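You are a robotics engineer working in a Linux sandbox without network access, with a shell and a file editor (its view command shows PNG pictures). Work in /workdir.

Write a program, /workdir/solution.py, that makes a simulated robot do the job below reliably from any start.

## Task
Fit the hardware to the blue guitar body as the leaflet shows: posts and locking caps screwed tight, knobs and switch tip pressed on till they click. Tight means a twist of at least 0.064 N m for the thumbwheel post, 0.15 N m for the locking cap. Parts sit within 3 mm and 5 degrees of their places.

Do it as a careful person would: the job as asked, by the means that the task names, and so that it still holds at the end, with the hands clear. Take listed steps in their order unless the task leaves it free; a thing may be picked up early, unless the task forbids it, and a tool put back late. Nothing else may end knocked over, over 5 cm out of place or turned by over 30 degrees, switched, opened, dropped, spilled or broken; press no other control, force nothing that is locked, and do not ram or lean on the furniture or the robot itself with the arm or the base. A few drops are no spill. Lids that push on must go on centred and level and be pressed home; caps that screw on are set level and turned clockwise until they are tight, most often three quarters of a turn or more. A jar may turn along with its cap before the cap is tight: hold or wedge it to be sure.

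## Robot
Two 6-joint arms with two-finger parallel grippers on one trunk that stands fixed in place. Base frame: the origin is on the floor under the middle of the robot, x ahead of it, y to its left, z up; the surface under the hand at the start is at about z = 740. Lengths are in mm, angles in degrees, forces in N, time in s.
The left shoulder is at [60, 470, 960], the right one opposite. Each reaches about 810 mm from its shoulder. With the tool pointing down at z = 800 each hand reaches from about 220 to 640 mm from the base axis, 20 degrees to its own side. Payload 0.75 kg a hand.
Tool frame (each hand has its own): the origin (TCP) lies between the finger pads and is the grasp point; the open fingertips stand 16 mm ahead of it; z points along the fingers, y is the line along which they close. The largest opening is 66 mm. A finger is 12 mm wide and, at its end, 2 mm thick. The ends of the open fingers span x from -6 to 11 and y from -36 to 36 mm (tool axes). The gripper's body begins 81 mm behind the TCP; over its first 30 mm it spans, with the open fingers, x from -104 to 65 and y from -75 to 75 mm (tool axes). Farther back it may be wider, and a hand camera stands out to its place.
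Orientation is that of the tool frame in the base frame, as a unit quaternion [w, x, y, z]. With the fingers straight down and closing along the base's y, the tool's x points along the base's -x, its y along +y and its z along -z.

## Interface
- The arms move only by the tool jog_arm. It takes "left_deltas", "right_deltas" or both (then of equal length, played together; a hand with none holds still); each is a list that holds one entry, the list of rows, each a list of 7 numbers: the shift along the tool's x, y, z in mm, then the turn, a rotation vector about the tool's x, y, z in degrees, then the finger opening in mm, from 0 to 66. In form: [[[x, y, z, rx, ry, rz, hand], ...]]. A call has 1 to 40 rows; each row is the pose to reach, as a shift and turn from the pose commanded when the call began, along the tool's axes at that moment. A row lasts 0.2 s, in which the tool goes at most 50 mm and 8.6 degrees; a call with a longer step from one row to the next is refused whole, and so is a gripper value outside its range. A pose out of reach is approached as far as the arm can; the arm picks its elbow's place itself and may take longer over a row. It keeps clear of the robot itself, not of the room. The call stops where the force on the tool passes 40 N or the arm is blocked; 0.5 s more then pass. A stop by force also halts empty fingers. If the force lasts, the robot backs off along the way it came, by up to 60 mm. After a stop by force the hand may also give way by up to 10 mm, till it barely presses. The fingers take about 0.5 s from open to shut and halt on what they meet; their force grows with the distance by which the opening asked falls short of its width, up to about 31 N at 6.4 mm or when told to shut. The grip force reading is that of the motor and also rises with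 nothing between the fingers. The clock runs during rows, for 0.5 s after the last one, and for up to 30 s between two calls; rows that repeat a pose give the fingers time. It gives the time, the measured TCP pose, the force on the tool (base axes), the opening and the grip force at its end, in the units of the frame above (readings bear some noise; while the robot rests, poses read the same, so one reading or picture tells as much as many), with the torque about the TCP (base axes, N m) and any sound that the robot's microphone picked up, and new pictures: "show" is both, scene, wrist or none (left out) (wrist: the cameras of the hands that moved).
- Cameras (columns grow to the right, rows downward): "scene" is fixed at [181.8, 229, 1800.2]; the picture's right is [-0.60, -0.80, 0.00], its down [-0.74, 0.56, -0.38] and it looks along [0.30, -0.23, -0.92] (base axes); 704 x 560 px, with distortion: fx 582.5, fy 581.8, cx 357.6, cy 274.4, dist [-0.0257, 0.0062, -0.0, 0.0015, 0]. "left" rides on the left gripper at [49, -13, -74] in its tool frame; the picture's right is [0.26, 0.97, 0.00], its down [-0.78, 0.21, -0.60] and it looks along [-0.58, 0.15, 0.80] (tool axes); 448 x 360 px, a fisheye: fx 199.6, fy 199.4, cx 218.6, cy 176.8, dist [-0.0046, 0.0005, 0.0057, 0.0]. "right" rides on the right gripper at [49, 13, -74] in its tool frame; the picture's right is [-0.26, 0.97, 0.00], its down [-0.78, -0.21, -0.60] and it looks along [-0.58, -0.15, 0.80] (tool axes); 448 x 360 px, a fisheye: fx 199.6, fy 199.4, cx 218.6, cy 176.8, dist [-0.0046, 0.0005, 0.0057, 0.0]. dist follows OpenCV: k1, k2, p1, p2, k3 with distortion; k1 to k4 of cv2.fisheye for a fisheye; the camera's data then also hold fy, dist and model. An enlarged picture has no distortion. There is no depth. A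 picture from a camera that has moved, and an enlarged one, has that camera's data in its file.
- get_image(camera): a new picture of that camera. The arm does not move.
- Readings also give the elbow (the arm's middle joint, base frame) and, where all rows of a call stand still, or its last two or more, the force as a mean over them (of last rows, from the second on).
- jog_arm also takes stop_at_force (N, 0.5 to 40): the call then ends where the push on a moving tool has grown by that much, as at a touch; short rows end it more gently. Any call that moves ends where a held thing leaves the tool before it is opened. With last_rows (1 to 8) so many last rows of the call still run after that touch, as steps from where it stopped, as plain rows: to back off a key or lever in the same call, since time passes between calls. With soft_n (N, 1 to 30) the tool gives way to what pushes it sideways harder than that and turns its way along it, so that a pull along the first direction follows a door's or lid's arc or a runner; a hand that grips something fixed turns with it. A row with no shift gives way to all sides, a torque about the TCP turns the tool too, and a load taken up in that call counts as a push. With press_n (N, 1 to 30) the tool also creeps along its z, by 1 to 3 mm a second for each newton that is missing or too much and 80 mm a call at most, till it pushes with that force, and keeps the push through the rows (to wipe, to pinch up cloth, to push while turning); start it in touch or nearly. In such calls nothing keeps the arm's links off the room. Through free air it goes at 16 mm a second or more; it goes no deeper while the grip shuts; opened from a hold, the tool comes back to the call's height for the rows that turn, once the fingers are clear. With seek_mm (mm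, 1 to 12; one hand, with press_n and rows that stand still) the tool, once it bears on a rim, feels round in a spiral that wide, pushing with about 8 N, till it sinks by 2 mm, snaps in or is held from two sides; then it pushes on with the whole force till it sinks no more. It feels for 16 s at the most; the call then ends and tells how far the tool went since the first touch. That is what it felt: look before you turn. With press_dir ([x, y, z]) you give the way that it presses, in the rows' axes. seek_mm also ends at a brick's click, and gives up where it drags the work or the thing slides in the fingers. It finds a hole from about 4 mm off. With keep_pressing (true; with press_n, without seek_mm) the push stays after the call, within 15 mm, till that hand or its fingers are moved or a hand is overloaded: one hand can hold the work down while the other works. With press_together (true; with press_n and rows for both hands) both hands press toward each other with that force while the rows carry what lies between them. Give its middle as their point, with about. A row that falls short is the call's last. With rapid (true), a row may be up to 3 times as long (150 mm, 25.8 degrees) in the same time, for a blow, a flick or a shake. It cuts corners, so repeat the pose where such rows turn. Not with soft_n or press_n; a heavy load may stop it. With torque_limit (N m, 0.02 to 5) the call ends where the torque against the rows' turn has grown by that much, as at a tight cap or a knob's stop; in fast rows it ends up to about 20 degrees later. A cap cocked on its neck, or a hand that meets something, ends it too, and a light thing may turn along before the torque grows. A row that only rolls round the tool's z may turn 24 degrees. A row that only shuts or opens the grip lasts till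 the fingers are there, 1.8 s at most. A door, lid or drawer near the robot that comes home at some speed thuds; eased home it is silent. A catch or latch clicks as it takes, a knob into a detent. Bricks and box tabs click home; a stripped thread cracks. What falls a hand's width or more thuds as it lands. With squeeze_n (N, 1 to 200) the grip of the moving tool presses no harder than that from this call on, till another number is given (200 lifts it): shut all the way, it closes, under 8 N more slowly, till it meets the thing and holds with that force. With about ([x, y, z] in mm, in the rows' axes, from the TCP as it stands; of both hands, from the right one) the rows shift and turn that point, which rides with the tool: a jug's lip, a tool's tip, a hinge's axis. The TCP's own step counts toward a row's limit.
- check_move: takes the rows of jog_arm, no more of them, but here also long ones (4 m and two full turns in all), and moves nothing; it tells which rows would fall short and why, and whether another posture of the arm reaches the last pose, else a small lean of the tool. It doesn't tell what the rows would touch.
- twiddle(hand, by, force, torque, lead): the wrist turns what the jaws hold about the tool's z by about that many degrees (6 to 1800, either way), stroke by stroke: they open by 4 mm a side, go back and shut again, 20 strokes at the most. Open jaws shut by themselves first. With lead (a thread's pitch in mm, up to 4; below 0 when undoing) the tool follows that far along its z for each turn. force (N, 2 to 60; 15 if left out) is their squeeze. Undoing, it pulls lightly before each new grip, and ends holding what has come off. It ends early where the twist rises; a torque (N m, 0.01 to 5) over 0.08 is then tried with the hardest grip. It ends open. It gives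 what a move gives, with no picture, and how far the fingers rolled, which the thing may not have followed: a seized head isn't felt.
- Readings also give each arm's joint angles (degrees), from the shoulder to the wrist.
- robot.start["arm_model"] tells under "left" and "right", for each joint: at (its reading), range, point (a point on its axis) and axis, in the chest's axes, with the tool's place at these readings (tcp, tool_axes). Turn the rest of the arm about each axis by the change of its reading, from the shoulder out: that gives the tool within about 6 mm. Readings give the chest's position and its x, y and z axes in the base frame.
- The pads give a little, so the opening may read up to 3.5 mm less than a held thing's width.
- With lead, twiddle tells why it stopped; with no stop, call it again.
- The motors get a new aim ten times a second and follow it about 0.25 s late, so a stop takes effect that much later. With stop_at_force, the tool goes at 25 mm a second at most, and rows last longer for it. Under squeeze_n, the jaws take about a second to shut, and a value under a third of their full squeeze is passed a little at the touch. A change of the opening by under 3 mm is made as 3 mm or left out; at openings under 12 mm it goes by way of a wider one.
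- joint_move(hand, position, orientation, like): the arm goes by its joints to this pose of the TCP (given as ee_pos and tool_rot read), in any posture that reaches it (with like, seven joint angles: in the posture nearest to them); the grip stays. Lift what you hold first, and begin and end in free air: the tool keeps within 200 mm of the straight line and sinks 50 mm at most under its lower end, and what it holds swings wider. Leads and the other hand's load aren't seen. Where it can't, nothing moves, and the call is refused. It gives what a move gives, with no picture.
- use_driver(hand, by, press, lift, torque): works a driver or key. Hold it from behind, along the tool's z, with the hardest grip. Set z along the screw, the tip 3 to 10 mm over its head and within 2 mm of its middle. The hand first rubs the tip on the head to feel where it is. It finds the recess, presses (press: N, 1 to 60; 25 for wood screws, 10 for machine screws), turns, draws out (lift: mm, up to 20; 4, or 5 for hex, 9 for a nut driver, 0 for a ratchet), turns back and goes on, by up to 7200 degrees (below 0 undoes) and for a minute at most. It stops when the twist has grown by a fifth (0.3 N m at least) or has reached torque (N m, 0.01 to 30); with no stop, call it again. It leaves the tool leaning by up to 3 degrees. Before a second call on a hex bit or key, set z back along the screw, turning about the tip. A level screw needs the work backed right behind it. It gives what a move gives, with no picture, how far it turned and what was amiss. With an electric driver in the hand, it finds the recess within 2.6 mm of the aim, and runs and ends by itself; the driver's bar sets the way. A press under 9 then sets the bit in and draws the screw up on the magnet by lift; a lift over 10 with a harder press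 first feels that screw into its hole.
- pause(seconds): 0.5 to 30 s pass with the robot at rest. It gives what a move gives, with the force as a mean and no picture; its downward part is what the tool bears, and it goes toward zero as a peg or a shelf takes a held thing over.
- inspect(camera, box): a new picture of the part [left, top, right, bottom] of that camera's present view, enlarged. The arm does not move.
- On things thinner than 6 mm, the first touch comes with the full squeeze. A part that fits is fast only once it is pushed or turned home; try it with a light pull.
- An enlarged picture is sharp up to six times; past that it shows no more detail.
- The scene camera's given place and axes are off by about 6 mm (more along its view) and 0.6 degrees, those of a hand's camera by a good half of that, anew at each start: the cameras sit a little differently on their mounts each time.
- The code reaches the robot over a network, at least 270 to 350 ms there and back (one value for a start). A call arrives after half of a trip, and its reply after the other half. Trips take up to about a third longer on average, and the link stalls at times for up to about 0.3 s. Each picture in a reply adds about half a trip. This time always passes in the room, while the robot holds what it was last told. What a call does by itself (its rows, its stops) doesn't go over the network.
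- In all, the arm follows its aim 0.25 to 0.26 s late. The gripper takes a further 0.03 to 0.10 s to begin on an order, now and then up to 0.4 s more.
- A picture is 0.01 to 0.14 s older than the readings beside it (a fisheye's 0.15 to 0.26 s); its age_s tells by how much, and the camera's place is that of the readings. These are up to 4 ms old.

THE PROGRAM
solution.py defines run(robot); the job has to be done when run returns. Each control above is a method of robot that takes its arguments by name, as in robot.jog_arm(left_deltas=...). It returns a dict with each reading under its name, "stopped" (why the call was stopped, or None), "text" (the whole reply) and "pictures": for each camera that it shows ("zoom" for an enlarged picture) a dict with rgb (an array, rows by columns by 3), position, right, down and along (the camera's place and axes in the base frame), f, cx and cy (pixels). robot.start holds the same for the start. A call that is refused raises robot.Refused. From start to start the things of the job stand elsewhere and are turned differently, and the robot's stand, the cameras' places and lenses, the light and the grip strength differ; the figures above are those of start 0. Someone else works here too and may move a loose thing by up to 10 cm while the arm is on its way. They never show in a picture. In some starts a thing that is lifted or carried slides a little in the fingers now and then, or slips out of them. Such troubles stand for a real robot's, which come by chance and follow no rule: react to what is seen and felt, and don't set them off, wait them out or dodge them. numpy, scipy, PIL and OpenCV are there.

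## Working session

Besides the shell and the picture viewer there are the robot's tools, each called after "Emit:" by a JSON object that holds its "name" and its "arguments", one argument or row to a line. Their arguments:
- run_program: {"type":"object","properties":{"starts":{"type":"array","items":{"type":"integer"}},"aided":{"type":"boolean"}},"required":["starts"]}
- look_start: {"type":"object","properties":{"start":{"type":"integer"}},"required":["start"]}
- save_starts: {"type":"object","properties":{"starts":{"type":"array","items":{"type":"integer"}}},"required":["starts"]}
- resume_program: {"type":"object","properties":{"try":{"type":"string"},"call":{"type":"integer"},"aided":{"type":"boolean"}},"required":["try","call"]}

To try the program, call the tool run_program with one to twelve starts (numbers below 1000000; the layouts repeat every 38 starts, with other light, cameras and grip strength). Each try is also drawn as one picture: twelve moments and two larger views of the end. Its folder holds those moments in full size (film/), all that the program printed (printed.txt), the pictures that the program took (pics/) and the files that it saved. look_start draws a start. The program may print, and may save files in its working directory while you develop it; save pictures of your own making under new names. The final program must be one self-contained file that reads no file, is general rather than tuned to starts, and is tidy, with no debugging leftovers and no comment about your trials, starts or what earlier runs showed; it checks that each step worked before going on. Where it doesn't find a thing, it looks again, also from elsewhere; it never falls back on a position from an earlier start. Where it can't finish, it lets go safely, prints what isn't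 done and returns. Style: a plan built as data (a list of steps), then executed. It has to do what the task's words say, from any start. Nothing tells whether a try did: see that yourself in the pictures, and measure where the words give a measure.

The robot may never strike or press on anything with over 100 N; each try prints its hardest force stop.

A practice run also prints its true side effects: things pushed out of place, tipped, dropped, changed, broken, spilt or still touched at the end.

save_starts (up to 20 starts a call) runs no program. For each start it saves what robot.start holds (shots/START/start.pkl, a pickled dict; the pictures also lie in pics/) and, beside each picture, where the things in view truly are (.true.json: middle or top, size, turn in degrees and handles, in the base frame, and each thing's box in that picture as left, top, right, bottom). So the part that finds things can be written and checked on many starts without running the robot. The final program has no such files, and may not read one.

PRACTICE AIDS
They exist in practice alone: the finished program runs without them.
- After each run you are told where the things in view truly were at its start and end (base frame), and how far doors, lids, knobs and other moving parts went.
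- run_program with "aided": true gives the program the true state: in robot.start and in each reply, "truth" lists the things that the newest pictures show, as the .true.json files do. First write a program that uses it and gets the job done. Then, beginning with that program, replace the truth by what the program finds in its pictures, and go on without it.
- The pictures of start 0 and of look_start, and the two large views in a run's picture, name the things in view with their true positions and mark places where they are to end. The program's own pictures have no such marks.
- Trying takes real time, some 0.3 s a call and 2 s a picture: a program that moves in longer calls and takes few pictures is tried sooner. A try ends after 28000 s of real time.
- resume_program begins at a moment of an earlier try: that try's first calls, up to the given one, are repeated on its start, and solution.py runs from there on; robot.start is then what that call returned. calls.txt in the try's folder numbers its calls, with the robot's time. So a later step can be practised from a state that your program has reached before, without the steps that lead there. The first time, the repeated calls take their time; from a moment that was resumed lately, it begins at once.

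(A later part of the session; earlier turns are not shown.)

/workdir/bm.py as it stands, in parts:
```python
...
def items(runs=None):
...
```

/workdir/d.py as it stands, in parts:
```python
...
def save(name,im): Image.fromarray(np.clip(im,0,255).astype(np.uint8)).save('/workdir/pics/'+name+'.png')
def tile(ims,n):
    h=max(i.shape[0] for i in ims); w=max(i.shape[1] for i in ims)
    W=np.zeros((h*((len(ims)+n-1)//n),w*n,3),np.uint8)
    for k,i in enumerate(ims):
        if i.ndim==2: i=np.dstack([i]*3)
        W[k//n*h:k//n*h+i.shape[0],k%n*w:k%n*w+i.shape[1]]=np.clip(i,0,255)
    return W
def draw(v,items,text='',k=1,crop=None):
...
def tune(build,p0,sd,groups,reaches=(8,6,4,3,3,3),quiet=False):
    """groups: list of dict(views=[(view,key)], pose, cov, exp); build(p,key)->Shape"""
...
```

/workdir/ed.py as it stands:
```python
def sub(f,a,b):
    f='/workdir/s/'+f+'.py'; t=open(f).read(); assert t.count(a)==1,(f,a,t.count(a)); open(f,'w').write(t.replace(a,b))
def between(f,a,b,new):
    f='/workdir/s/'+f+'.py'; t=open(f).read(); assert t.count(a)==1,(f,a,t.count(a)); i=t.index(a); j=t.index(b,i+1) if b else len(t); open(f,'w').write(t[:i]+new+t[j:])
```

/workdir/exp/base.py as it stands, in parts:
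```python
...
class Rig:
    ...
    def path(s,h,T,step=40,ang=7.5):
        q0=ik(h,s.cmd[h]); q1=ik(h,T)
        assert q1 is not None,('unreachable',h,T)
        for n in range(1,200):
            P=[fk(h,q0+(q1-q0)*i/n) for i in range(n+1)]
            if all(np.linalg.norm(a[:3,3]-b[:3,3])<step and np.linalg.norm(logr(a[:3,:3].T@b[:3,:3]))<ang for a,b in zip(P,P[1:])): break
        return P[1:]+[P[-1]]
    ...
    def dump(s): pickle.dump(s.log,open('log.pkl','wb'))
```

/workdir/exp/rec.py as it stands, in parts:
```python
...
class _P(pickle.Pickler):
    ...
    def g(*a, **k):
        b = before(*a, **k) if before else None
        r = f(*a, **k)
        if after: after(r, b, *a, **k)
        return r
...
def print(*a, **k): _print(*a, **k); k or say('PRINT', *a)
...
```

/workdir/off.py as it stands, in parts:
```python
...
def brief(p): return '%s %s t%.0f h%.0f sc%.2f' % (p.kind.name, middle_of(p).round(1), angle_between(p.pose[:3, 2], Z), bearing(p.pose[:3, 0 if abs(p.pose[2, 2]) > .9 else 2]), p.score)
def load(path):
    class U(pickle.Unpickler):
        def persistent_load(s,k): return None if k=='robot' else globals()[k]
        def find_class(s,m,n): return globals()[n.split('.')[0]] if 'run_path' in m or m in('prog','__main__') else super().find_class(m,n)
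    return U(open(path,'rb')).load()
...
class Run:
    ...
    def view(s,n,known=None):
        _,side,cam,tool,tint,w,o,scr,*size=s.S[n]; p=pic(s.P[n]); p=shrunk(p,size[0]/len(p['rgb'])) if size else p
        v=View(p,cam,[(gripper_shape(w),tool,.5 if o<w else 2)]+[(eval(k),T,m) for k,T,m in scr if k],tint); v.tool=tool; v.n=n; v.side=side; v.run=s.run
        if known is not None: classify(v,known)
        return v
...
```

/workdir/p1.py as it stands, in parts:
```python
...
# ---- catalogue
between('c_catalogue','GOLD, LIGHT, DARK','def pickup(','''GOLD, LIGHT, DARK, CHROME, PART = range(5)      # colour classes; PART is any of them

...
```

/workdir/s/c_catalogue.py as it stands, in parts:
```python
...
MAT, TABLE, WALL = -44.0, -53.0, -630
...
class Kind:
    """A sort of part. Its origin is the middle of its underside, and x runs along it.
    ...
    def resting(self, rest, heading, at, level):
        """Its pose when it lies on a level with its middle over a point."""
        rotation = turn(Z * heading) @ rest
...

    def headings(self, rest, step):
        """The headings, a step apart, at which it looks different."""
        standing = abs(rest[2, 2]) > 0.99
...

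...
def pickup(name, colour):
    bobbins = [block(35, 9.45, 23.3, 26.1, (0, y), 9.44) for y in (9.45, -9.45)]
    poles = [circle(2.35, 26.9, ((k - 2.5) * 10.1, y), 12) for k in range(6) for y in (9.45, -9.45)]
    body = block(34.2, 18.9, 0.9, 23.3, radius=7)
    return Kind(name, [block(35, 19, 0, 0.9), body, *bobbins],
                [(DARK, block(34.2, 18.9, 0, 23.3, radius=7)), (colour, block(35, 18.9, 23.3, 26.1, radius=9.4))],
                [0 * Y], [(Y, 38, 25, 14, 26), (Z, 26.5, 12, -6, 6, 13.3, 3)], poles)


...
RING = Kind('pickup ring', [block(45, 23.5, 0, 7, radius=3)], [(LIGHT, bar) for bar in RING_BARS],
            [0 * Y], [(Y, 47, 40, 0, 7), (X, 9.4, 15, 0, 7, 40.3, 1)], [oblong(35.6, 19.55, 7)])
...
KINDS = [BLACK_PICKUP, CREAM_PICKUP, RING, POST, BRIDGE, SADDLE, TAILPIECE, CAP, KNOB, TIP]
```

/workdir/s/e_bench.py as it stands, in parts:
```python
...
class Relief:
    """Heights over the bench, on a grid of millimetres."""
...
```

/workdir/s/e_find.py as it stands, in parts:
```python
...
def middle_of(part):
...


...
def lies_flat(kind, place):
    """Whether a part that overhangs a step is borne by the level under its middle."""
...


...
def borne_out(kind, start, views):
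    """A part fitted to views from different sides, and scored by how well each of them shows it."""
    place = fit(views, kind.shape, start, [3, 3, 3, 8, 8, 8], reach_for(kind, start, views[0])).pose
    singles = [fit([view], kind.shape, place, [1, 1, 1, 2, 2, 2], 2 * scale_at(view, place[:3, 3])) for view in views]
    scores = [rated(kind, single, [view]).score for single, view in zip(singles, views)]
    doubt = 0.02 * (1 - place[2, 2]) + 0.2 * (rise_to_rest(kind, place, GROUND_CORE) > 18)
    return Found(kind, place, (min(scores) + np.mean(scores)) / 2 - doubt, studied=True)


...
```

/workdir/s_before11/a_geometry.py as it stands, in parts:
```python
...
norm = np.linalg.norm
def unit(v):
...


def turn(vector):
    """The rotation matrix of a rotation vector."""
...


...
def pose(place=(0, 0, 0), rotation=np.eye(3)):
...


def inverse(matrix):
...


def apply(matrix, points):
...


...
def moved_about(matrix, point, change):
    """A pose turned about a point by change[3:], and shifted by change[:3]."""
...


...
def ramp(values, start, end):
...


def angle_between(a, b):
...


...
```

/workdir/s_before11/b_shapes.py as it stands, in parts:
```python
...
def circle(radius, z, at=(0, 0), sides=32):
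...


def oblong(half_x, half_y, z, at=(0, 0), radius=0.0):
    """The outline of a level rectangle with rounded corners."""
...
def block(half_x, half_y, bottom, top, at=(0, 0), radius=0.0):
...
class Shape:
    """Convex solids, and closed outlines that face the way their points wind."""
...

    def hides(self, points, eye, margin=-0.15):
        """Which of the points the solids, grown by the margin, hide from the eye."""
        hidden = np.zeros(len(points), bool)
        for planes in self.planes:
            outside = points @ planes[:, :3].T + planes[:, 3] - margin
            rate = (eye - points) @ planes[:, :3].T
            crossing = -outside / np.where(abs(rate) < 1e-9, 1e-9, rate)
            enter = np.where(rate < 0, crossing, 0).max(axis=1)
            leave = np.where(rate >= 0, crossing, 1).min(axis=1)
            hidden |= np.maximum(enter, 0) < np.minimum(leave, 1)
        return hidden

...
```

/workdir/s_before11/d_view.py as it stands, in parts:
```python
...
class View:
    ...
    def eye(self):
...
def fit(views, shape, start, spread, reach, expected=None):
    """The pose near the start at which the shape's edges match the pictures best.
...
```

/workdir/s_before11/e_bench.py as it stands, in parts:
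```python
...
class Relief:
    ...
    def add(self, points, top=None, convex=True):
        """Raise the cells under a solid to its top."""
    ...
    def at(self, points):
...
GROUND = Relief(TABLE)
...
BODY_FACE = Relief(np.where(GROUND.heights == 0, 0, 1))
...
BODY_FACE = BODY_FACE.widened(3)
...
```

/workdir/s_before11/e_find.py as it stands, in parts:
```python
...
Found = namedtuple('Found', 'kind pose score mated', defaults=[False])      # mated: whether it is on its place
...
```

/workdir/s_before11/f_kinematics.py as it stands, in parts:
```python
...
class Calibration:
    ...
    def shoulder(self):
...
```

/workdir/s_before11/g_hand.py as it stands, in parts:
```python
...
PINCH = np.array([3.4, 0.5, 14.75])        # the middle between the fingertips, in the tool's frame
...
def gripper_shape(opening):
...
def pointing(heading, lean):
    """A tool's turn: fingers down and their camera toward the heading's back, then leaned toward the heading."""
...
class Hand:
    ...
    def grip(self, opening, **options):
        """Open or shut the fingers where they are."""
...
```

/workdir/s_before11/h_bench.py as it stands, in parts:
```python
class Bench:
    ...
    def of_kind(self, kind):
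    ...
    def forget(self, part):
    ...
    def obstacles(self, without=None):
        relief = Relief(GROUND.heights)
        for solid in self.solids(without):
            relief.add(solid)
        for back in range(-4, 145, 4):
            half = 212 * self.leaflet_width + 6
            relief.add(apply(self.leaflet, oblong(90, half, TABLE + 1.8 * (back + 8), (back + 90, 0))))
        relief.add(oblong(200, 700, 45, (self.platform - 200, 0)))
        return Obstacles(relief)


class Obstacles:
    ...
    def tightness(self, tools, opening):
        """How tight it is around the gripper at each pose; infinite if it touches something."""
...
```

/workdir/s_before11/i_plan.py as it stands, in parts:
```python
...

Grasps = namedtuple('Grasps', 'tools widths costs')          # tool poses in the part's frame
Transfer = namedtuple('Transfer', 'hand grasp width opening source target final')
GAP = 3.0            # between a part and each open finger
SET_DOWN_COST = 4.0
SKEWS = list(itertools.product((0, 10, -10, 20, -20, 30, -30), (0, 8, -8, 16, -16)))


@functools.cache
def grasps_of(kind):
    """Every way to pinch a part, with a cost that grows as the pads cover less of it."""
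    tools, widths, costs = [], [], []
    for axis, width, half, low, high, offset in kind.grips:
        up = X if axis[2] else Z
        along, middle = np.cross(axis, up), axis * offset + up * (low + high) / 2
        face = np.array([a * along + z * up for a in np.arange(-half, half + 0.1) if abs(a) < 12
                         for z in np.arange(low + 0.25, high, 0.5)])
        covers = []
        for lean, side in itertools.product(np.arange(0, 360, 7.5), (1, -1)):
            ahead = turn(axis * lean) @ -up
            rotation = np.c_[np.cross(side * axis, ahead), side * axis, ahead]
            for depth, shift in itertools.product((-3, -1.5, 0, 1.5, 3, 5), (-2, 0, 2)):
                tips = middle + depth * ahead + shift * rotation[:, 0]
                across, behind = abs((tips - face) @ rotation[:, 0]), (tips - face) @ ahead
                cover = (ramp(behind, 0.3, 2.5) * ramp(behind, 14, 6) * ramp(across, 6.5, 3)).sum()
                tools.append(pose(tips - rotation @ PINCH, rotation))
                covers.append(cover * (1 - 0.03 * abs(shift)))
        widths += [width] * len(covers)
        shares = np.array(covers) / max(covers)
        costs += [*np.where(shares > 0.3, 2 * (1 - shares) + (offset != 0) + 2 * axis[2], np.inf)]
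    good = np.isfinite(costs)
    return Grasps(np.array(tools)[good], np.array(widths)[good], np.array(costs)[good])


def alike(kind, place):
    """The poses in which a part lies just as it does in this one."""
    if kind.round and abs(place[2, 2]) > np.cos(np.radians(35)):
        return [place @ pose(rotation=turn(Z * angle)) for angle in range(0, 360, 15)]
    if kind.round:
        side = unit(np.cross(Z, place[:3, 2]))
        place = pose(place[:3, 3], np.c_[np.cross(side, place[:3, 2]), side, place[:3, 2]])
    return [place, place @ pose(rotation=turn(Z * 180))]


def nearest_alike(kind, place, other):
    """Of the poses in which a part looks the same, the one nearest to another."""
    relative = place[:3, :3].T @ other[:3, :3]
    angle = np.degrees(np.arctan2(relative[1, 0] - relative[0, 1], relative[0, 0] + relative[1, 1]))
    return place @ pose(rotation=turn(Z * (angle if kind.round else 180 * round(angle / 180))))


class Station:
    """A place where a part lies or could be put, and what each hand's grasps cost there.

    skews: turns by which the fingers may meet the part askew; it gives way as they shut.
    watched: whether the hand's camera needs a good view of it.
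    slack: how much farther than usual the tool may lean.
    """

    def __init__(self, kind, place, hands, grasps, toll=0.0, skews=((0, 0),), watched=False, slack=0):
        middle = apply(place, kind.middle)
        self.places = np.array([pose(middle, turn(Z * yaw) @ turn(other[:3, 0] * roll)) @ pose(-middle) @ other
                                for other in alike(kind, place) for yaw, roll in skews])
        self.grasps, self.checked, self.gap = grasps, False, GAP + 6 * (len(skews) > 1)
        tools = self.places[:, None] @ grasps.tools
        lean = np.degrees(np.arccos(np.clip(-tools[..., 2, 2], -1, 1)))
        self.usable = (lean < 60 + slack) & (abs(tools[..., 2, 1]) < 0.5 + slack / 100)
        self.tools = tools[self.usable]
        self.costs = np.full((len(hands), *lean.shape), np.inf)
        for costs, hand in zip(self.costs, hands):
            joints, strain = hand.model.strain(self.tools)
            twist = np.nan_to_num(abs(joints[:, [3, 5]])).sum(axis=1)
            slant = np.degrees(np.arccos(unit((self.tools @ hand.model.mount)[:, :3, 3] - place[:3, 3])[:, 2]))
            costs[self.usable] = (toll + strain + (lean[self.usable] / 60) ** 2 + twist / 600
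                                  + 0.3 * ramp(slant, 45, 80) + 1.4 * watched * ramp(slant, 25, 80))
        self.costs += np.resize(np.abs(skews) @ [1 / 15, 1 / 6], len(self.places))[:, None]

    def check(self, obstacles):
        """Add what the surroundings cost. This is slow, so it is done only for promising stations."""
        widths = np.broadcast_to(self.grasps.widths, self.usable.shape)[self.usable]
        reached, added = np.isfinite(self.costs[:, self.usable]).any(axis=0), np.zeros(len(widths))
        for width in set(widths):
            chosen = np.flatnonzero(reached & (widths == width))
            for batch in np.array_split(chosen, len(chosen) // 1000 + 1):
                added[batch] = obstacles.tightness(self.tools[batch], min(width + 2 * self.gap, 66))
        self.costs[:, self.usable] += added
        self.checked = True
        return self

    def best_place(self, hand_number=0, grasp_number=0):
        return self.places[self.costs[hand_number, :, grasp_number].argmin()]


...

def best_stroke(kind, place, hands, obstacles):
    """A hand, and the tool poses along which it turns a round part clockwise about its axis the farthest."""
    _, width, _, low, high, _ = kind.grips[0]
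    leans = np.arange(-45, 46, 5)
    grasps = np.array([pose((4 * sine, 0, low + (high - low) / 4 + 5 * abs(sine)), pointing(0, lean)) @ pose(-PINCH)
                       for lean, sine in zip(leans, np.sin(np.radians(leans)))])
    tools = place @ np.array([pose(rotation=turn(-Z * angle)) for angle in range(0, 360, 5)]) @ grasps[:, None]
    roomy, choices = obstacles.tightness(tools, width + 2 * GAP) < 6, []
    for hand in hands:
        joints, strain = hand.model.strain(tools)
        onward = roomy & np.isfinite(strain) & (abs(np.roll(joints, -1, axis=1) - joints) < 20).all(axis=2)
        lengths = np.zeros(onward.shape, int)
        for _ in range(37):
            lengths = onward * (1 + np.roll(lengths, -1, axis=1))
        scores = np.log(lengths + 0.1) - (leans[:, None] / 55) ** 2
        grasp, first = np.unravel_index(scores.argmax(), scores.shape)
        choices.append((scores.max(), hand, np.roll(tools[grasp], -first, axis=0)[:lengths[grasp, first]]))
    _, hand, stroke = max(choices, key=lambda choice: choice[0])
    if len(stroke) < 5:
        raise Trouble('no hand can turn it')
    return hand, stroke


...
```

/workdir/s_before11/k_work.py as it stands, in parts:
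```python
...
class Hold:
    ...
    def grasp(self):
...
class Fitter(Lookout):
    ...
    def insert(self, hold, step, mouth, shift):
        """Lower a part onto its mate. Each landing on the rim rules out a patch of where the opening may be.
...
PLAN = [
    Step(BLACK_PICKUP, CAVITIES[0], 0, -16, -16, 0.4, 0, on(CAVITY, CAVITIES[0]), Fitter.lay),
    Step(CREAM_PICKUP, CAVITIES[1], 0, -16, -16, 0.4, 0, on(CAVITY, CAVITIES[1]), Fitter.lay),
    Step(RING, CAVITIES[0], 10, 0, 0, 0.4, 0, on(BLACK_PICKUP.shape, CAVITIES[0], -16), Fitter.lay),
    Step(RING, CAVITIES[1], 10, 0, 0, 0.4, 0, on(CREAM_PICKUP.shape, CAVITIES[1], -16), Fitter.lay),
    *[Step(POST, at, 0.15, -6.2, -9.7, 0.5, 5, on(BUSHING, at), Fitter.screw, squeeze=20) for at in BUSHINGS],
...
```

View /workdir/pics/a.png

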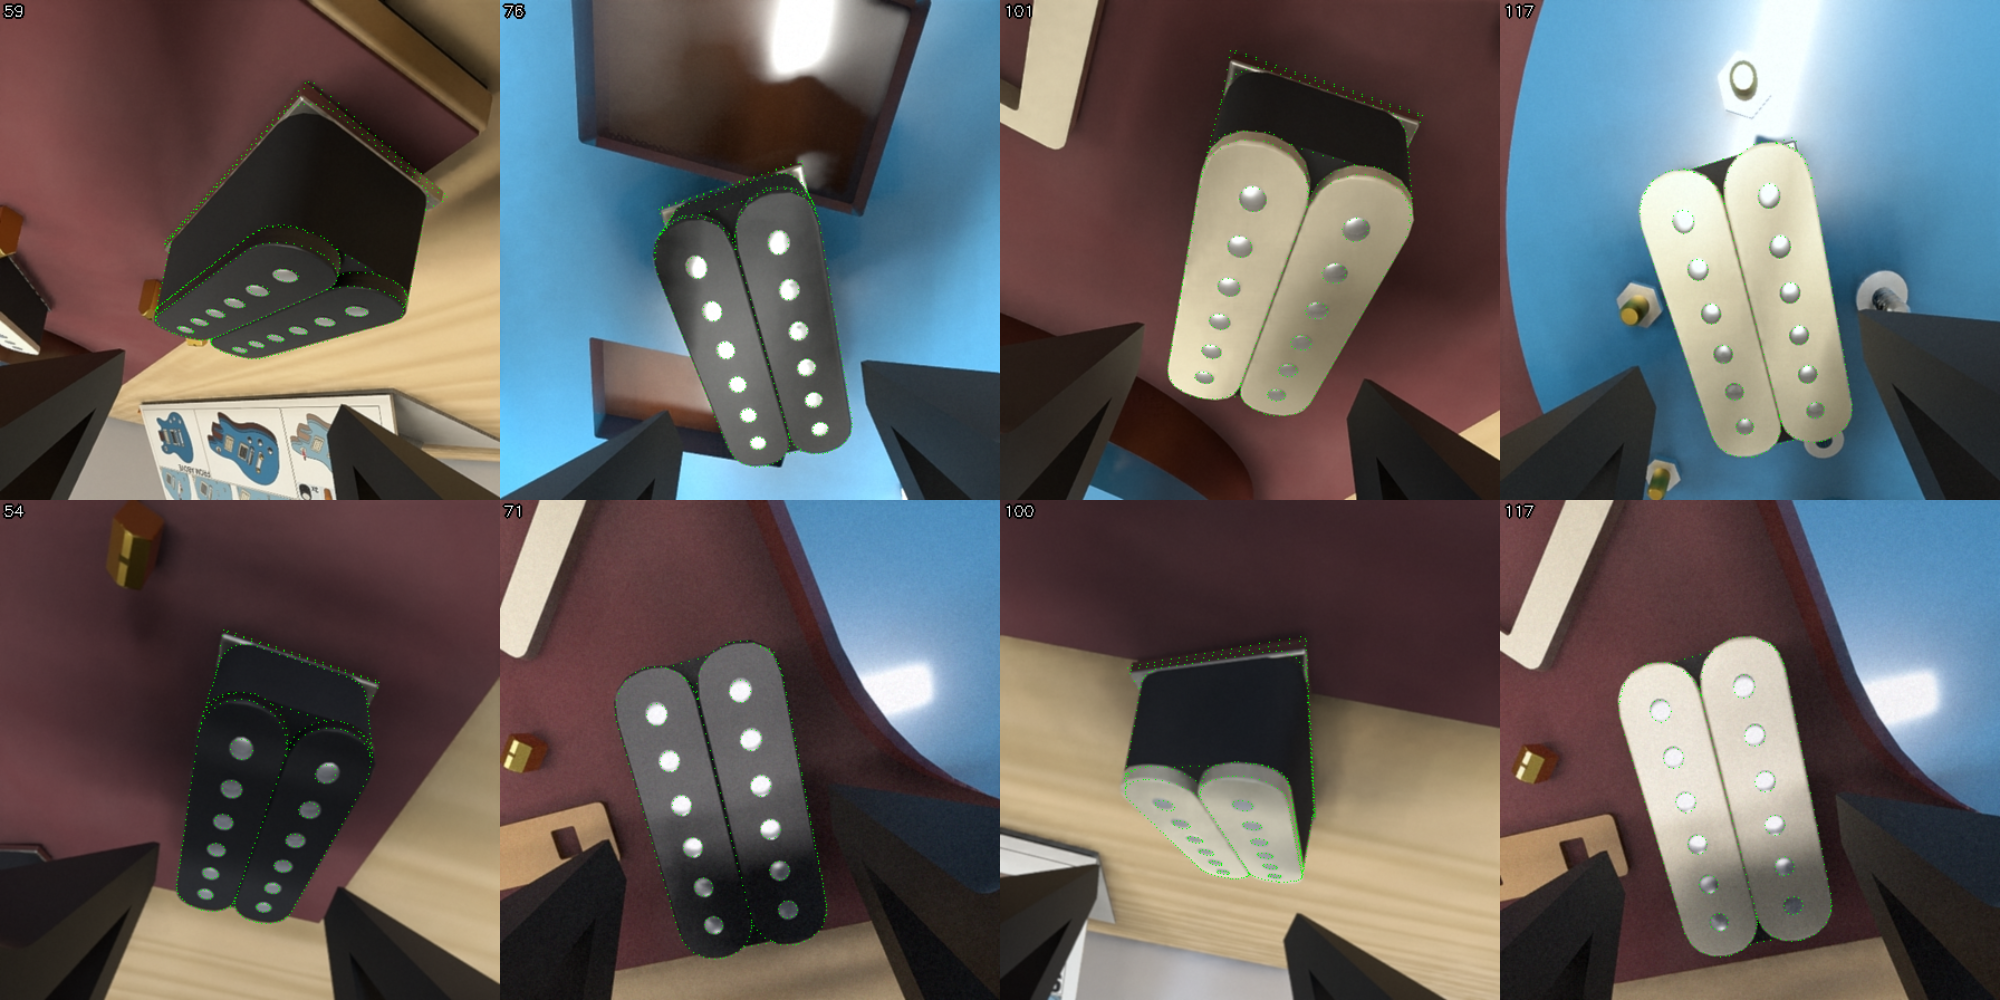

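```bash
cd /workdir && cat > /tmp/t.py <<'E'
import sys; sys.path.insert(0,'/workdir')
from off import *
groups=[]
for run in sorted(os.path.basename(p) for p in glob.glob('runs/013_*')):
    R=Run(run)
    for n,who,name,start,a,r in R.F:
        if 'PICKUP' in name and who in('advance',) and n in R.S and r[1]>.5:
            if angle_between(R.S[n][2][:3,3]-r[0][:3,3],Z)>25 and r[0][2,2]>.99 and len(groups)<16:
                v=R.view(n); groups.append(dict(views=[(v,0)],pose=r[0],cov=[3,3,1.5,1,1,3],exp=r[0],n=n))
print(len(groups))
def build(p,key):
    z0,z1,hx,hy,zb,bx,by=p
    bobbins=[block(35,9.45,zb,26.1,(0,y),9.44) for y in (9.45,-9.45)]
    poles=[circle(2.35,26.9,((k-2.5)*10.1,y),12) for k in range(6) for y in (9.45,-9.45)]
    return Shape([block(hx,hy,z0,z1),block(bx,by,z1,zb,radius=7),*bobbins],poles,2)
p=tune(build,np.array([1.7,2.6,35,19,23.3,34.2,18.9]),[1,1,.5,.5,.5,.5,.5],groups,reaches=(6,4,3,3,3))
S=build(p,0); save('a',tile([cv2.resize(draw(g['views'][0][0],[(S,g['pose'])],'%d'%g['n']),(450,450)) for g in groups[:8]],4))
print([round(g['pose'][2,3],1) for g in groups])
E
python3 /tmp/t.py
```

```text
11
p [ 2.56  2.93 34.37 18.43 23.29 34.32 18.44] 
  sd [0.11 0.09 0.05 0.05 0.05 0.04 0.04] score 0.66
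[np.float64(-45.4), np.float64(-48.6), np.float64(-43.4), np.float64(-43.3), np.float64(-42.1), np.float64(-47.0), np.float64(-41.8), np.float64(-41.5), np.float64(-40.4), np.float64(-43.4), np.float64(-43.6)]
```

View /workdir/pics/a.png

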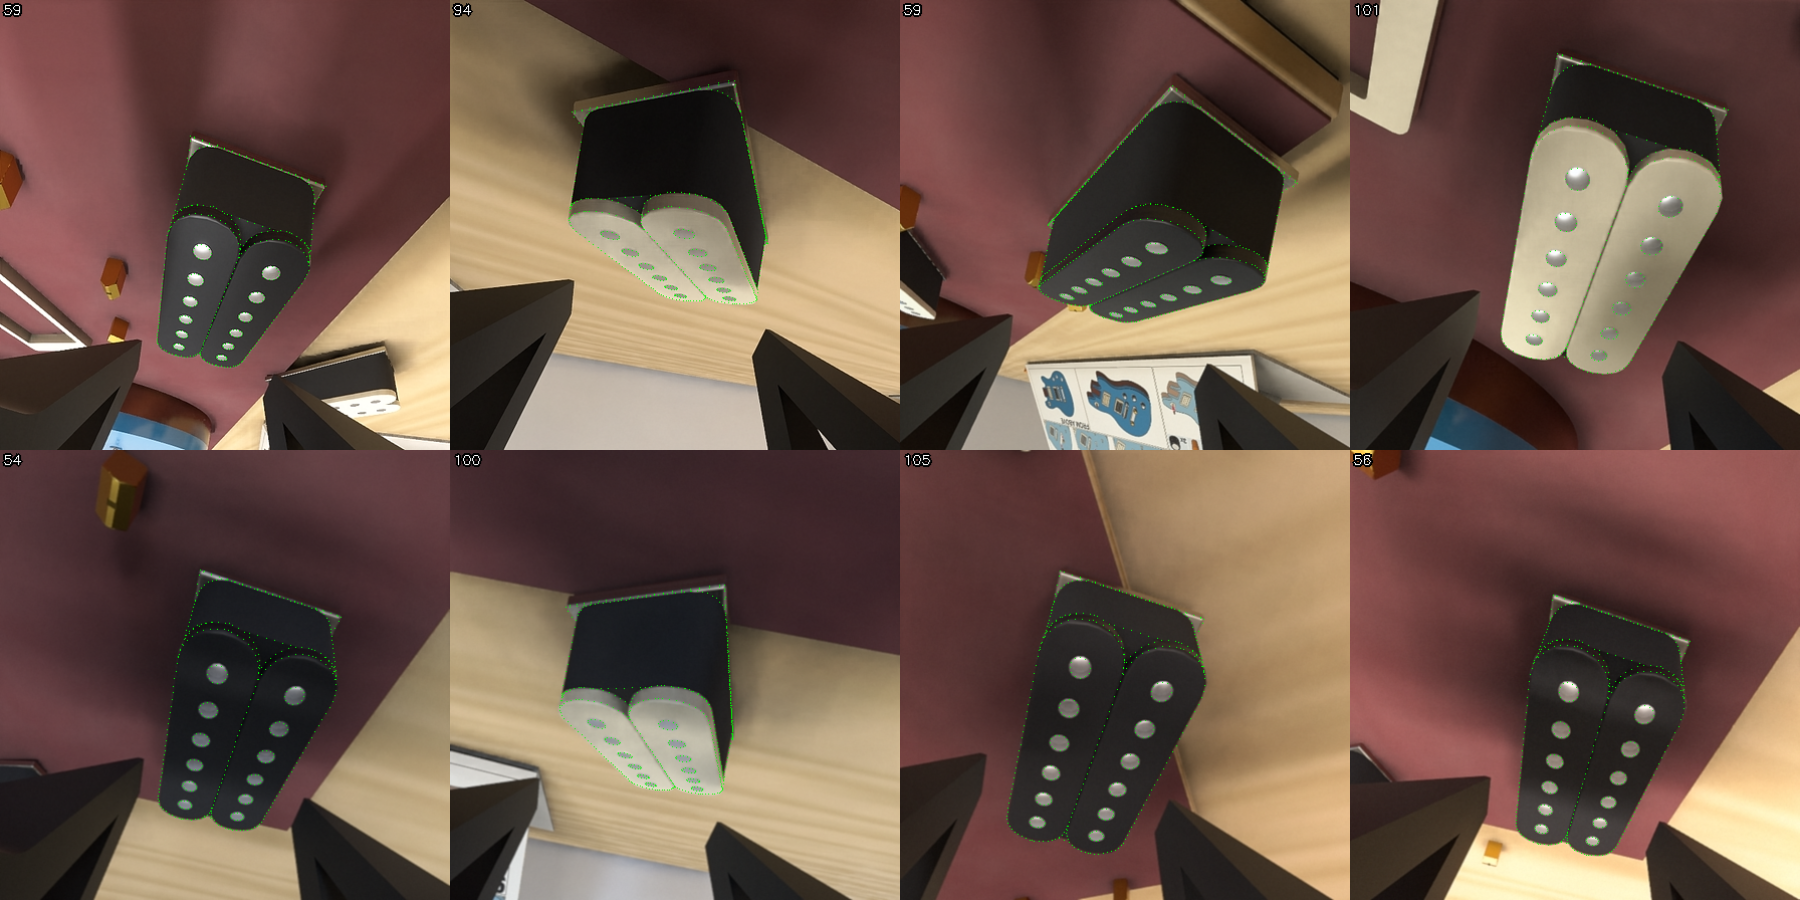

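```bash
cd /workdir && cat >> /tmp/t.py <<'E'
for z1,bx,by in ((.9,34.2,18.9),(1.6,34.3,18.5),(2,34.3,18.5),(2.3,34.3,18.5),(2.7,34.3,18.5),(2.3,34.3,18.9),(2.3,34.5,18.5)):
    S=build([0,z1,35,19,23.3,bx,by],0); F=[fit([g['views'][0][0]],S,g['exp'],[1.2,1.2,1.5,.5,.5,3],5) for g in groups]
    print(z1,bx,by,np.mean([f.score for f in F]).round(3),np.round([f.pose[2,3]-g['exp'][2,3] for f,g in zip(F,groups)],1))
E
python3 /tmp/t.py
```

```text
11
p [ 2.56  2.93 34.37 18.43 23.29 34.32 18.44] 
  sd [0.11 0.09 0.05 0.05 0.05 0.04 0.04] score 0.66
[np.float64(-45.4), np.float64(-48.6), np.float64(-43.4), np.float64(-43.3), np.float64(-42.1), np.float64(-47.0), np.float64(-41.8), np.float64(-41.5), np.float64(-40.4), np.float64(-43.4), np.float64(-43.6)]
0.9 34.2 18.9 0.582 [-0.6 -0.3 -0.2  0.   0.1 -0.1  0.5  0.2  0.4 -0.3 -0.2]
1.6 34.3 18.5 0.602 [-0.5 -0.7 -0.2  0.3  0.5 -0.2  0.7  0.5  0.6  0.1  0.2]
2 34.3 18.5 0.607 [-0.8 -0.7 -0.1 -0.   0.6 -0.   0.7  0.7  0.7  0.1 -0. ]
2.3 34.3 18.5 0.616 [-0.7 -0.6 -0.1 -0.1  0.7  0.1  0.8  0.8  0.7  0.2 -0. ]
2.7 34.3 18.5 0.626 [-0.6 -0.4  0.   0.1  0.8  0.3  0.8  1.   0.6  0.3  0.1]
2.3 34.3 18.9 0.609 [-0.8 -0.7 -0.1 -0.4  0.6  0.1  0.3  0.8  0.2  0.  -0.3]
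2.3 34.5 18.5 0.612 [-0.8 -0.6 -0.1 -0.3  0.6  0.1  0.4  0.7  0.2  0.  -0.2]
```

```bash
cd /workdir && python3 - <<'E'
from ed import *
sub('c_catalogue','''    body = block(34.2, 18.9, 0.9, 23.3, radius=7)
    return Kind(name, [block(35, 19, 0, 0.9), body, *bobbins],''','''    return Kind(name, [block(35, 19, 0, 2.5), block(34.3, 18.5, 2.5, 23.3, radius=7), *bobbins],''')
sub('e_find','''    doubt = 0.02 * (1 - place[2, 2]) + 0.2''','''    doubt = (0.04 if kind.large else 0.02) * (1 - place[2, 2]) + 0.2''')
between('i_plan','Grasps = namedtuple','def alike(','''Grasps = namedtuple('Grasps', 'tools widths costs')          # tool poses in the part's frame
Transfer = namedtuple('Transfer', 'hand grasp width opening source target final')
GAP = 3.0            # between a part and each open finger
SET_DOWN_COST = 4.0
SKEWS = list(itertools.product((0, 10, -10, 20, -20, 30, -30), (0, 8, -8, 16, -16)))      # yaw, roll
TILTS = [turn(45 * X), turn(60 * Y)]        # a part that is let go at such a tilt falls upright


def opening_for(width):
    """The opening with which the fingers pass a width. They cannot stop at a narrower one than 12 mm."""
    return np.clip(width + 2 * GAP, 12.4, 66)


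@functools.cache
def grasps_of(kind):
    """Every way to pinch a part, with a cost that grows as the pads cover less of it."""
    tools, widths, costs, surface = [], [], [], Shape(kind.pieces, spacing=2).points
    for axis, width, half, low, high, offset, toll in kind.grips:
        up = X if axis[2] else Z
        along, middle = np.cross(axis, up), axis * offset + up * (low + high) / 2
        face = np.array([a * along + z * up for a in np.arange(-half, half + 0.1) if abs(a) < 12
                         for z in np.arange(low + 0.25, high, 0.5)])
        fingers, covers = gripper_shape(opening_for(width)), []
        for lean, side in itertools.product(np.arange(0, 360, 7.5), (1, -1)):
            ahead = turn(axis * lean) @ -up
            rotation = np.c_[np.cross(side * axis, ahead), side * axis, ahead]
            for depth, shift in itertools.product((-3, -1.5, 0, 1.5, 3, 5), (-2, 0, 2)):
                tips = middle + depth * ahead + shift * rotation[:, 0]
                across, behind = abs((tips - face) @ rotation[:, 0]), (tips - face) @ ahead
                cover = (ramp(behind, 0.3, 2.5) * ramp(behind, 14, 6) * ramp(across, 6.5, 3)).sum()
                tools.append(pose(tips - rotation @ PINCH, rotation))
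                clear = not fingers.contains(apply(inverse(tools[-1]), surface), 1.2).any()
                covers.append(clear * cover * (1 - 0.03 * abs(shift)))
        widths += [width] * len(covers)
        shares = np.array(covers) / max(covers)
        costs += [*np.where(shares > 0.3, 2 * (1 - shares) + toll, np.inf)]
    good = np.isfinite(costs)
    return Grasps(np.array(tools)[good], np.array(widths)[good], np.array(costs)[good])


def lies_round(kind, place):
    """Whether a round part lies on its side."""
    return kind.round and abs(place[2, 2]) < np.cos(np.radians(35))


''')
between('i_plan','def alike(','def nearest_alike(','''def alike(kind, place):
    """The poses in which a part lies just as it does in this one."""
    if lies_round(kind, place):
        side = unit(np.cross(Z, place[:3, 2]))
        place = pose(place[:3, 3], np.c_[np.cross(side, place[:3, 2]), side, place[:3, 2]])
    step = 15 if kind.round and not lies_round(kind, place) else 180
    return [place @ pose(rotation=turn(Z * angle)) for angle in range(0, 360, step)]


''')
between('i_plan','class Station:','def best_stroke(','''class Station:
    """A place where a part lies or could be put, and what each hand's grasps cost there.

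    skews: turns by which the fingers may meet the part askew; it gives way as they shut.
    watched: whether the hand's camera needs a good view of it.
    slack: how much farther than usual the tool may lean.
    """

    def __init__(self, kind, place, hands, grasps, toll=0.0, skews=((0, 0),), watched=False, slack=0):
        middle, rolls = apply(place, kind.middle), lies_round(kind, place)
        axis = 1.75 * Z if rolls else X
        self.places = np.array([moved_about(other @ moved_about(np.eye(4), kind.middle, np.r_[0, 0, 0, axis * roll]),
                                            middle, np.r_[0, 0, 0, Z * yaw])
                                for other in alike(kind, place) for yaw, roll in skews])
        askew = np.resize(np.abs(skews) @ [1 / 15, 0 if rolls else 1 / 6], len(self.places))[:, None]
        self.grasps, self.checked = grasps, False
        self.openings = opening_for(grasps.widths + 6 * np.ceil(askew).clip(0, 2))
        tools = self.places[:, None] @ grasps.tools
        lean = np.degrees(np.arccos(np.clip(-tools[..., 2, 2], -1, 1)))
        self.usable = (lean < 60 + slack) & (abs(tools[..., 2, 1]) < 0.5 + slack / 100)
        self.tools = tools[self.usable]
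        self.costs = np.full((len(hands), *lean.shape), np.inf)
        for costs, hand in zip(self.costs, hands):
            joints, strain = hand.model.strain(self.tools)
            twist = np.nan_to_num(abs(joints[:, [3, 5]])).sum(axis=1)
            slant = np.degrees(np.arccos(unit((self.tools @ hand.model.mount)[:, :3, 3] - place[:3, 3])[:, 2]))
            costs[self.usable] = (toll + strain + (lean[self.usable] / 60) ** 2 + twist / 600
                                  + 0.3 * ramp(slant, 45, 80) + 1.4 * watched * ramp(slant, 25, 80))
        self.costs += askew * (1 if kind.large else 3)

    def check(self, obstacles):
        """Add what the surroundings cost. This is slow, so it is done only for promising stations."""
        openings = self.openings[self.usable]
        reached, added = np.isfinite(self.costs[:, self.usable]).any(axis=0), np.zeros(len(openings))
        for opening in set(openings):
            chosen = np.flatnonzero(reached & (openings == opening))
            for batch in np.array_split(chosen, len(chosen) // 1000 + 1):
                added[batch] = obstacles.tightness(self.tools[batch], opening)
        self.costs[:, self.usable] += added
        self.checked = True
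        return self

    def best(self, hand_number=0, grasp_number=0):
        """The part's pose and the fingers' opening that suit a hand and a grasp best."""
        number = self.costs[hand_number, :, grasp_number].argmin()
        return self.places[number], self.openings[number, grasp_number]


def resting_stations(kind, rests, obstacles, hands, grasps, slack=0):
    """Roomy places to set a part down, on the mat or the body: handy ones for each hand, and some for all."""
    grid = np.mgrid[-170:170:8, -430:430:8].reshape(2, -1).T
    stations = []
    for level, toll in ((MAT, 0), (0, 1.5)):
        bare = (abs(obstacles.relief.heights - level) < 0.01) & ((BODY_FACE.heights == 0) | (level == MAT))
        room = Relief(cv2.distanceTransform(bare.astype(np.uint8), cv2.DIST_L2, 3))
        points = grid[room.at(grid) > 10]
        ranges = np.array([norm(points - hand.model.shoulder[:2, 3], axis=1) for hand in hands])
        for rest in rests:
            for heading in kind.headings(rest, 30):
                outline = apply(kind.resting(rest, heading, np.zeros(2), 0), kind.shape.points[::7])[:, :2]
                spare = room.at(points[:, None] + outline).min(axis=1)
                for reach in [*abs(ranges - 420)] * (level == MAT) + [ranges.max(axis=0)] * 2:
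                    costs = np.where(spare > 5, reach / 50 + 4 * ramp(spare, 45, 5), np.inf)
                    if np.isfinite(costs).any():
                        best = costs.argmin()
                        stations.append(Station(kind, kind.resting(rest, heading, points[best], level), hands, grasps,
                                                toll / 2 + ramp(spare[best], 30, 5), slack=slack))
                        spare[norm(points - points[best], axis=1) < 50] = 0
    return stations


def cheapest_route(source, stops, targets):
    """The stations on the cheapest way from the source to any target, and the first leg's hand and grasp."""
    stations, ends = [source, *stops, *targets], 1 + len(stops)
    costs = np.array([(station.costs.min(axis=1) + station.grasps.costs / 2).ravel() for station in stations])
    remaining = np.full(len(stations), np.inf)
    for _ in range(5):
        remaining[0], remaining[ends:] = np.inf, 0
        onward = costs + remaining[:, None]
        totals = costs + onward.min(axis=0)
        choices = totals.argmin(axis=1)
        remaining, following = totals.min(axis=1) + SET_DOWN_COST, onward.argmin(axis=0)[choices]
    route = [following[0]] if np.isfinite(remaining[0]) else []
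    while route and route[-1] < ends and len(route) < 6:
        route.append(following[route[-1]])
    return [stations[index] for index in route], divmod(choices[0], len(source.grasps.costs))


def first_transfer(source, stops, targets, hands, obstacles, final):
    """The first leg of the cheapest route that the surroundings allow, if there is one."""
    route, leg = cheapest_route(source, stops, targets)
    while unchecked := [station for station in route if not station.checked]:
        for station in unchecked:
            station.check(obstacles)
        route, leg = cheapest_route(source, stops, targets)
    if not route:
        return None
    place, opening = source.best(*leg)
    return Transfer(hands[leg[0]], source.grasps.tools[leg[1]], source.grasps.widths[leg[1]], opening, place,
                    route[0].best(*leg)[0], final and len(route) == 1)


def plan(part, goal, hands, obstacles):
    """The first of the transfers that take a part to its goal, by way of set-downs if need be. None if there are none."""
    kind, grasps = part.kind, grasps_of(part.kind)
    source = Station(kind, part.pose, hands, grasps).check(obstacles)
    if (source.costs.min(axis=1) + grasps.costs).min() > 6:
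        source = Station(kind, part.pose, hands, grasps, skews=SKEWS).check(obstacles)
    target = Station(kind, goal, hands, grasps, watched=True).check(obstacles)
    direct = (source.costs.min(axis=1) + target.costs.min(axis=1) + grasps.costs).min()
    roundabout = direct > source.costs.min() + target.costs.min() + SET_DOWN_COST
    stops = resting_stations(kind, kind.steady_rests, obstacles, hands, grasps) if roundabout else []
    transfer = first_transfer(source, stops, [target], hands, obstacles, True)
    if transfer is None and part.pose[2, 2] < 0.5 and kind.large:
        tilted = resting_stations(kind, TILTS, obstacles, hands, grasps, slack=25)
        transfer = first_transfer(source, [], tilted, hands, obstacles, False)
    return transfer


''')
sub('i_plan','''    _, width, _, low, high, _ = kind.grips[0]
    leans = np.arange(-45, 46, 5)
    grasps = np.array([pose((4 * sine, 0, low + (high - low) / 4 + 5 * abs(sine)), pointing(0, lean)) @ pose(-PINCH)
''','''    grip, leans = kind.grips[0], np.arange(-45, 46, 5)
    grasps = np.array([pose((4 * sine, 0, 0.75 * grip.low + 0.25 * grip.high + 5 * abs(sine)), pointing(0, lean)) @ pose(-PINCH)
''')
sub('i_plan','obstacles.tightness(tools, width + 2 * GAP) < 6','obstacles.tightness(tools, opening_for(grip.width)) < 6')
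sub('b_shapes','''    def hides(self''','''    def contains(self, points, margin=0.0):
        """Which of the points lie in the solids, grown by the margin."""
        return np.any([(points @ planes[:, :3].T + planes[:, 3] < margin).all(axis=1) for planes in self.planes], axis=0)

    def hides(self''')
sub('h_bench','''        relief.add(oblong(200, 700, 45, (self.platform - 200, 0)))
''','''        relief.add(oblong(200, 700, 45, (self.platform - 200, 0)))
        relief.add(oblong(700, 50, 600, (0, WALL - 50)))
''')
E
cat > b6.py <<'E'
"""plan coverage: drop a part anywhere, in any rest, and see whether there is a transfer"""
from off import *
import collections
t=time.process_time()
for k in KINDS: g=grasps_of(k); print(k.name,len(g.costs),dict(collections.Counter(g.widths.tolist())),end=' | ')
print(time.process_time()-t)
rng=np.random.default_rng(int(sys.argv[2])); res=collections.defaultdict(list); FAIL=[]
states=sorted(glob.glob('runs/013_start*/state_*.pkl'))
for i in range(int(sys.argv[1])):
    p=states[rng.integers(len(states))]; k=int(p[:-4].split('_')[-1]); f=load(p); step=PLAN[k]; kind=step.kind
    f.bench.loose=[Found(q.kind,q.pose,q.score) for q in f.bench.loose]; f.bench.fitted=[Found(q.kind,q.pose,1) for q in f.bench.fitted]
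    mine=f.bench.of_kind(kind)
    if not mine: continue
    part=mine[0]; f.bench.forget(part); ob=f.bench.obstacles()
    rests=kind.rests+([turn(90*X),turn(180*X)] if kind.large and kind is not RING else [])
    for _ in range(100):
        u=rng.random()**2; at=middle_of(part)[:2]*(1-u)+np.array(step.at)*u+rng.normal(0,35,2); r=rng.integers(len(rests)) if rng.random()<.6 else 0
        place=kind.resting(rests[r],rng.uniform(0,360),at,float(GROUND.at(at))); P=apply(place,kind.shape.points)
        if (ob.relief.at(P)<=P[:,2]+.01).all() and lies_flat(kind,place): break
    else: continue
    t=time.process_time(); q=Found(kind,place,.7); tr=plan(q,step.place(step.seat),f.hands,ob); t=time.process_time()-t
    res[kind.name,r].append((tr is not None,t))
    if tr is None: print('none',p[5:],brief(q),flush=True); FAIL.append((p,KINDS.index(kind),place))
for k,v in sorted(res.items()): v=np.array(v); print(k,int(v[:,0].sum()),len(v),'cpu %.1f max %.1f'%(v[:,1].mean(),v[:,1].max()))
pickle.dump(FAIL,open('fail%s.pkl'%sys.argv[2],'wb'))
E
(timeout 560 python3 b6.py 150 1 > /tmp/o1 2>&1 &  timeout 560 python3 b6.py 150 2 > /tmp/o2 2>&1; wait); cat /tmp/o1 /tmp/o2
```

```text
black pickup 3256 {38.0: 1628, 26.5: 1628} | cream pickup 3256 {38.0: 1628, 26.5: 1628} | pickup ring 1888 {47.0: 1392, 9.4: 496} | thumbwheel post 1426 {22.0: 864, 4.0: 290, 6.1: 272} | bridge 3232 {16.0: 1628, 11.8: 1604} | saddle 3124 {6.4: 1152, 8.0: 1032, 13.9: 940} | tailpiece 3232 {17.6: 1628, 12.8: 1604} | locking cap 2436 {20.0: 996, 11.9: 1440} | knob 2824 {24.4: 1136, 17.0: 1688} | switch tip 1880 {10.0: 996, 17.9: 884} | 3.140533886
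none 013_start11/state_742_13.pkl tailpiece [-140.8 -217.   -37.6] t180 h42 sc0.70
none 013_start8/state_209_4.pkl thumbwheel post [ -49.6 -156.2  -33. ] t90 h54 sc0.70
('black pickup', 0) 12 12 cpu 0.0 max 0.2
('bridge', 0) 3 3 cpu 0.0 max 0.0
('bridge', np.int64(2)) 1 1 cpu 0.9 max 0.9
('cream pickup', np.int64(0)) 16 16 cpu 0.1 max 0.2
('knob', np.int64(0)) 20 20 cpu 0.1 max 0.1
('knob', np.int64(1)) 4 4 cpu 0.1 max 0.1
('locking cap', 0) 15 15 cpu 0.1 max 0.5
('locking cap', np.int64(1)) 2 2 cpu 0.2 max 0.4
('locking cap', np.int64(2)) 1 1 cpu 0.4 max 0.4
('pickup ring', 0) 12 12 cpu 0.1 max 0.2
('saddle', np.int64(0)) 16 16 cpu 0.1 max 0.5
('saddle', np.int64(1)) 5 5 cpu 0.6 max 0.8
('saddle', np.int64(2)) 5 5 cpu 1.2 max 1.7
('switch tip', 0) 2 2 cpu 0.7 max 0.7
('switch tip', np.int64(2)) 2 2 cpu 0.6 max 0.6
('tailpiece', 0) 9 9 cpu 0.1 max 0.2
('tailpiece', np.int64(1)) 2 2 cpu 0.8 max 0.8
('tailpiece', np.int64(2)) 1 2 cpu 0.8 max 1.0
('thumbwheel post', 0) 11 12 cpu 0.4 max 1.0
('thumbwheel post', np.int64(1)) 3 3 cpu 0.4 max 1.0
('thumbwheel post', np.int64(2)) 2 2 cpu 1.0 max 1.0
black pickup 3256 {38.0: 1628, 26.5: 1628} | cream pickup 3256 {38.0: 1628, 26.5: 1628} | pickup ring 1888 {47.0: 1392, 9.4: 496} | thumbwheel post 1426 {22.0: 864, 4.0: 290, 6.1: 272} | bridge 3232 {16.0: 1628, 11.8: 1604} | saddle 3124 {6.4: 1152, 8.0: 1032, 13.9: 940} | tailpiece 3232 {17.6: 1628, 12.8: 1604} | locking cap 2436 {20.0: 996, 11.9: 1440} | knob 2824 {24.4: 1136, 17.0: 1688} | switch tip 1880 {10.0: 996, 17.9: 884} | 3.137227534
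none 013_start16/state_648_13.pkl tailpiece [  51.8 -388.6  -37.6] t180 h3 sc0.70
('black pickup', np.int64(0)) 8 8 cpu 0.0 max 0.2
('bridge', 0) 6 6 cpu 0.1 max 0.1
('bridge', np.int64(1)) 1 1 cpu 0.8 max 0.8
('bridge', np.int64(2)) 2 2 cpu 0.9 max 1.0
('cream pickup', 0) 11 11 cpu 0.1 max 0.2
('knob', np.int64(0)) 16 16 cpu 0.1 max 0.2
('knob', np.int64(1)) 9 9 cpu 0.1 max 0.1
('locking cap', np.int64(0)) 13 13 cpu 0.1 max 0.1
('locking cap', np.int64(1)) 2 2 cpu 0.2 max 0.4
('locking cap', np.int64(2)) 2 2 cpu 0.4 max 0.4
('pickup ring', np.int64(0)) 19 19 cpu 0.1 max 0.2
('saddle', 0) 14 14 cpu 0.2 max 0.5
('saddle', np.int64(1)) 5 5 cpu 1.0 max 2.1
('saddle', np.int64(2)) 3 3 cpu 0.7 max 0.8
('switch tip', np.int64(0)) 3 3 cpu 0.0 max 0.1
('switch tip', np.int64(1)) 1 1 cpu 0.1 max 0.1
('tailpiece', np.int64(0)) 7 7 cpu 0.1 max 0.1
('tailpiece', np.int64(1)) 2 2 cpu 0.8 max 0.9
('tailpiece', np.int64(2)) 3 4 cpu 0.7 max 0.9
('thumbwheel post', 0) 10 10 cpu 0.3 max 1.0
('thumbwheel post', np.int64(1)) 2 2 cpu 0.1 max 0.1
('thumbwheel post', np.int64(2)) 4 4 cpu 1.0 max 1.1
```

```bash
cd /workdir && python3 - <<'E'
from ed import *
sub('i_plan','''        tilted = resting_stations(kind, TILTS, obstacles, hands, grasps, slack=25)
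        transfer = first_transfer(source, [], tilted, hands, obstacles, False)''','''        stops = resting_stations(kind, [part.pose[:3, :3]], obstacles, hands, grasps)
        tilted = resting_stations(kind, TILTS, obstacles, hands, grasps, slack=25)
        transfer = first_transfer(source, stops, tilted, hands, obstacles, False)''')
E
cat b2.py b4.py; python3 - <<'E'
import sys; sys.path.insert(0,'/workdir')
from off import *
for p,k,place in pickle.load(open('fail1.pkl','rb'))+pickle.load(open('fail2.pkl','rb')):
    f=load(p); step=PLAN[int(p[:-4].split('_')[-1])]; f.bench.loose=[Found(q.kind,q.pose,q.score) for q in f.bench.loose if q.kind is not step.kind]; f.bench.fitted=[Found(q.kind,q.pose,1) for q in f.bench.fitted]
    tr=plan(Found(KINDS[k],place,.7),step.place(step.seat),f.hands,f.bench.obstacles()); print(p,tr and (tr.hand.side,tr.width,tr.opening,brief(Found(KINDS[k],tr.target,0))))
E
```

```text
from off import *
for s in (2,3,4,5,6,7,8,10,11,12,16,18):
    run=f'013_start{s}'; R=Run(run); by={}
    for n,who,name,start,a,r in R.F:
        if who in('measure','<listcomp>') and name and name.endswith('.shape') and n in R.P: by.setdefault((n,name),[]).append((start,a,r))
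    for (n,name),L in by.items():
        kind=eval(name[:-6])
        if len(L) not in (7,8) or np.ndim(L[0][1][0])!=2: continue
        same=L[0][2][1]; best=max(r[1] for _,_,r in L)
        if best>.55: continue
        v=R.view(n); place=L[0][0]; pivot=v.tool@pose(PINCH); out=[]
        along=place[:3,0] if kind.radius>30 else pivot[:3,0]; up=np.cross(along,pivot[:3,1])
        for d,u in itertools.product((-15,-10,-5,0,5,10,15) if kind.radius>30 else (-7,-3.5,0,3.5,7),(-4,0,4)):
            st=pose(along*d+up*u)@place
            f=fit([v],kind.shape,st,spread_about(pivot,st,[1.5,.2,1,2,4,2]),2.5*scale_at(v,place[:3,3])); out.append((f.score,(f.pose-place)[:3,3]@along,(f.pose-place)[:3,3]@up))
        out.sort(reverse=True)
        print(s,n,kind.name,'same %.2f best %.2f wide'%(same,best),np.round(out[0],2),'<<<' if out[0][0]>best+.05 else '')
from off import *
for s in (7,12,3,16,5):
    run=f'013_start{s}'; R=Run(run); drift=np.eye(4); out=[]; sc=[]; D=[]
    for n,who,name,start,a,r in R.F:
        if who!='sight_body' or n not in R.P: continue
        v=R.view(n)
        def match(slide,reach): return fit([v],LANDMARKS,drift,spread_about(pose(v.eye),drift,[1,1,1,.2,.2,.2])+np.diag([slide,slide,0,0,0,slide/3])**2,reach)
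        f=match(1,9); w=''
        if f.score<.65:
            g=match(10,36)
            if g.score>f.score+.05: f=g; w='W'
        c=change_to(f.pose,drift)
        if f.score>.55: drift=moved(drift,c*[1,1,0,0,0,1]*(1 if w else .5))
        sc.append((r[1],f.score)); D.append(change_to(f.pose@pose((0,44,0)),r[0]@pose((0,44,0))))
        if w or f.score<.6: out.append('%d:%.2f>%.2f%s%s'%(n,r[1],f.score,w,change_to(drift,np.eye(4))[[0,1,5]].round(1)))
    sc=np.array(sc); print(run,len(sc),'mean',sc.mean(0),'p10',np.percentile(sc,10,axis=0),'diff',np.abs(D).mean(0),'end',change_to(drift,np.eye(4)),*out[:14])
runs/013_start11/state_742_13.pkl ('right', np.float64(17.6), np.float64(23.6), 'tailpiece [ -90.  -206.   -37.6] t180 h162 sc0.00')
runs/013_start8/state_209_4.pkl None
runs/013_start16/state_648_13.pkl ('right', np.float64(17.6), np.float64(23.6), 'tailpiece [  54.  -334.   -37.6] t180 h-87 sc0.00')
```

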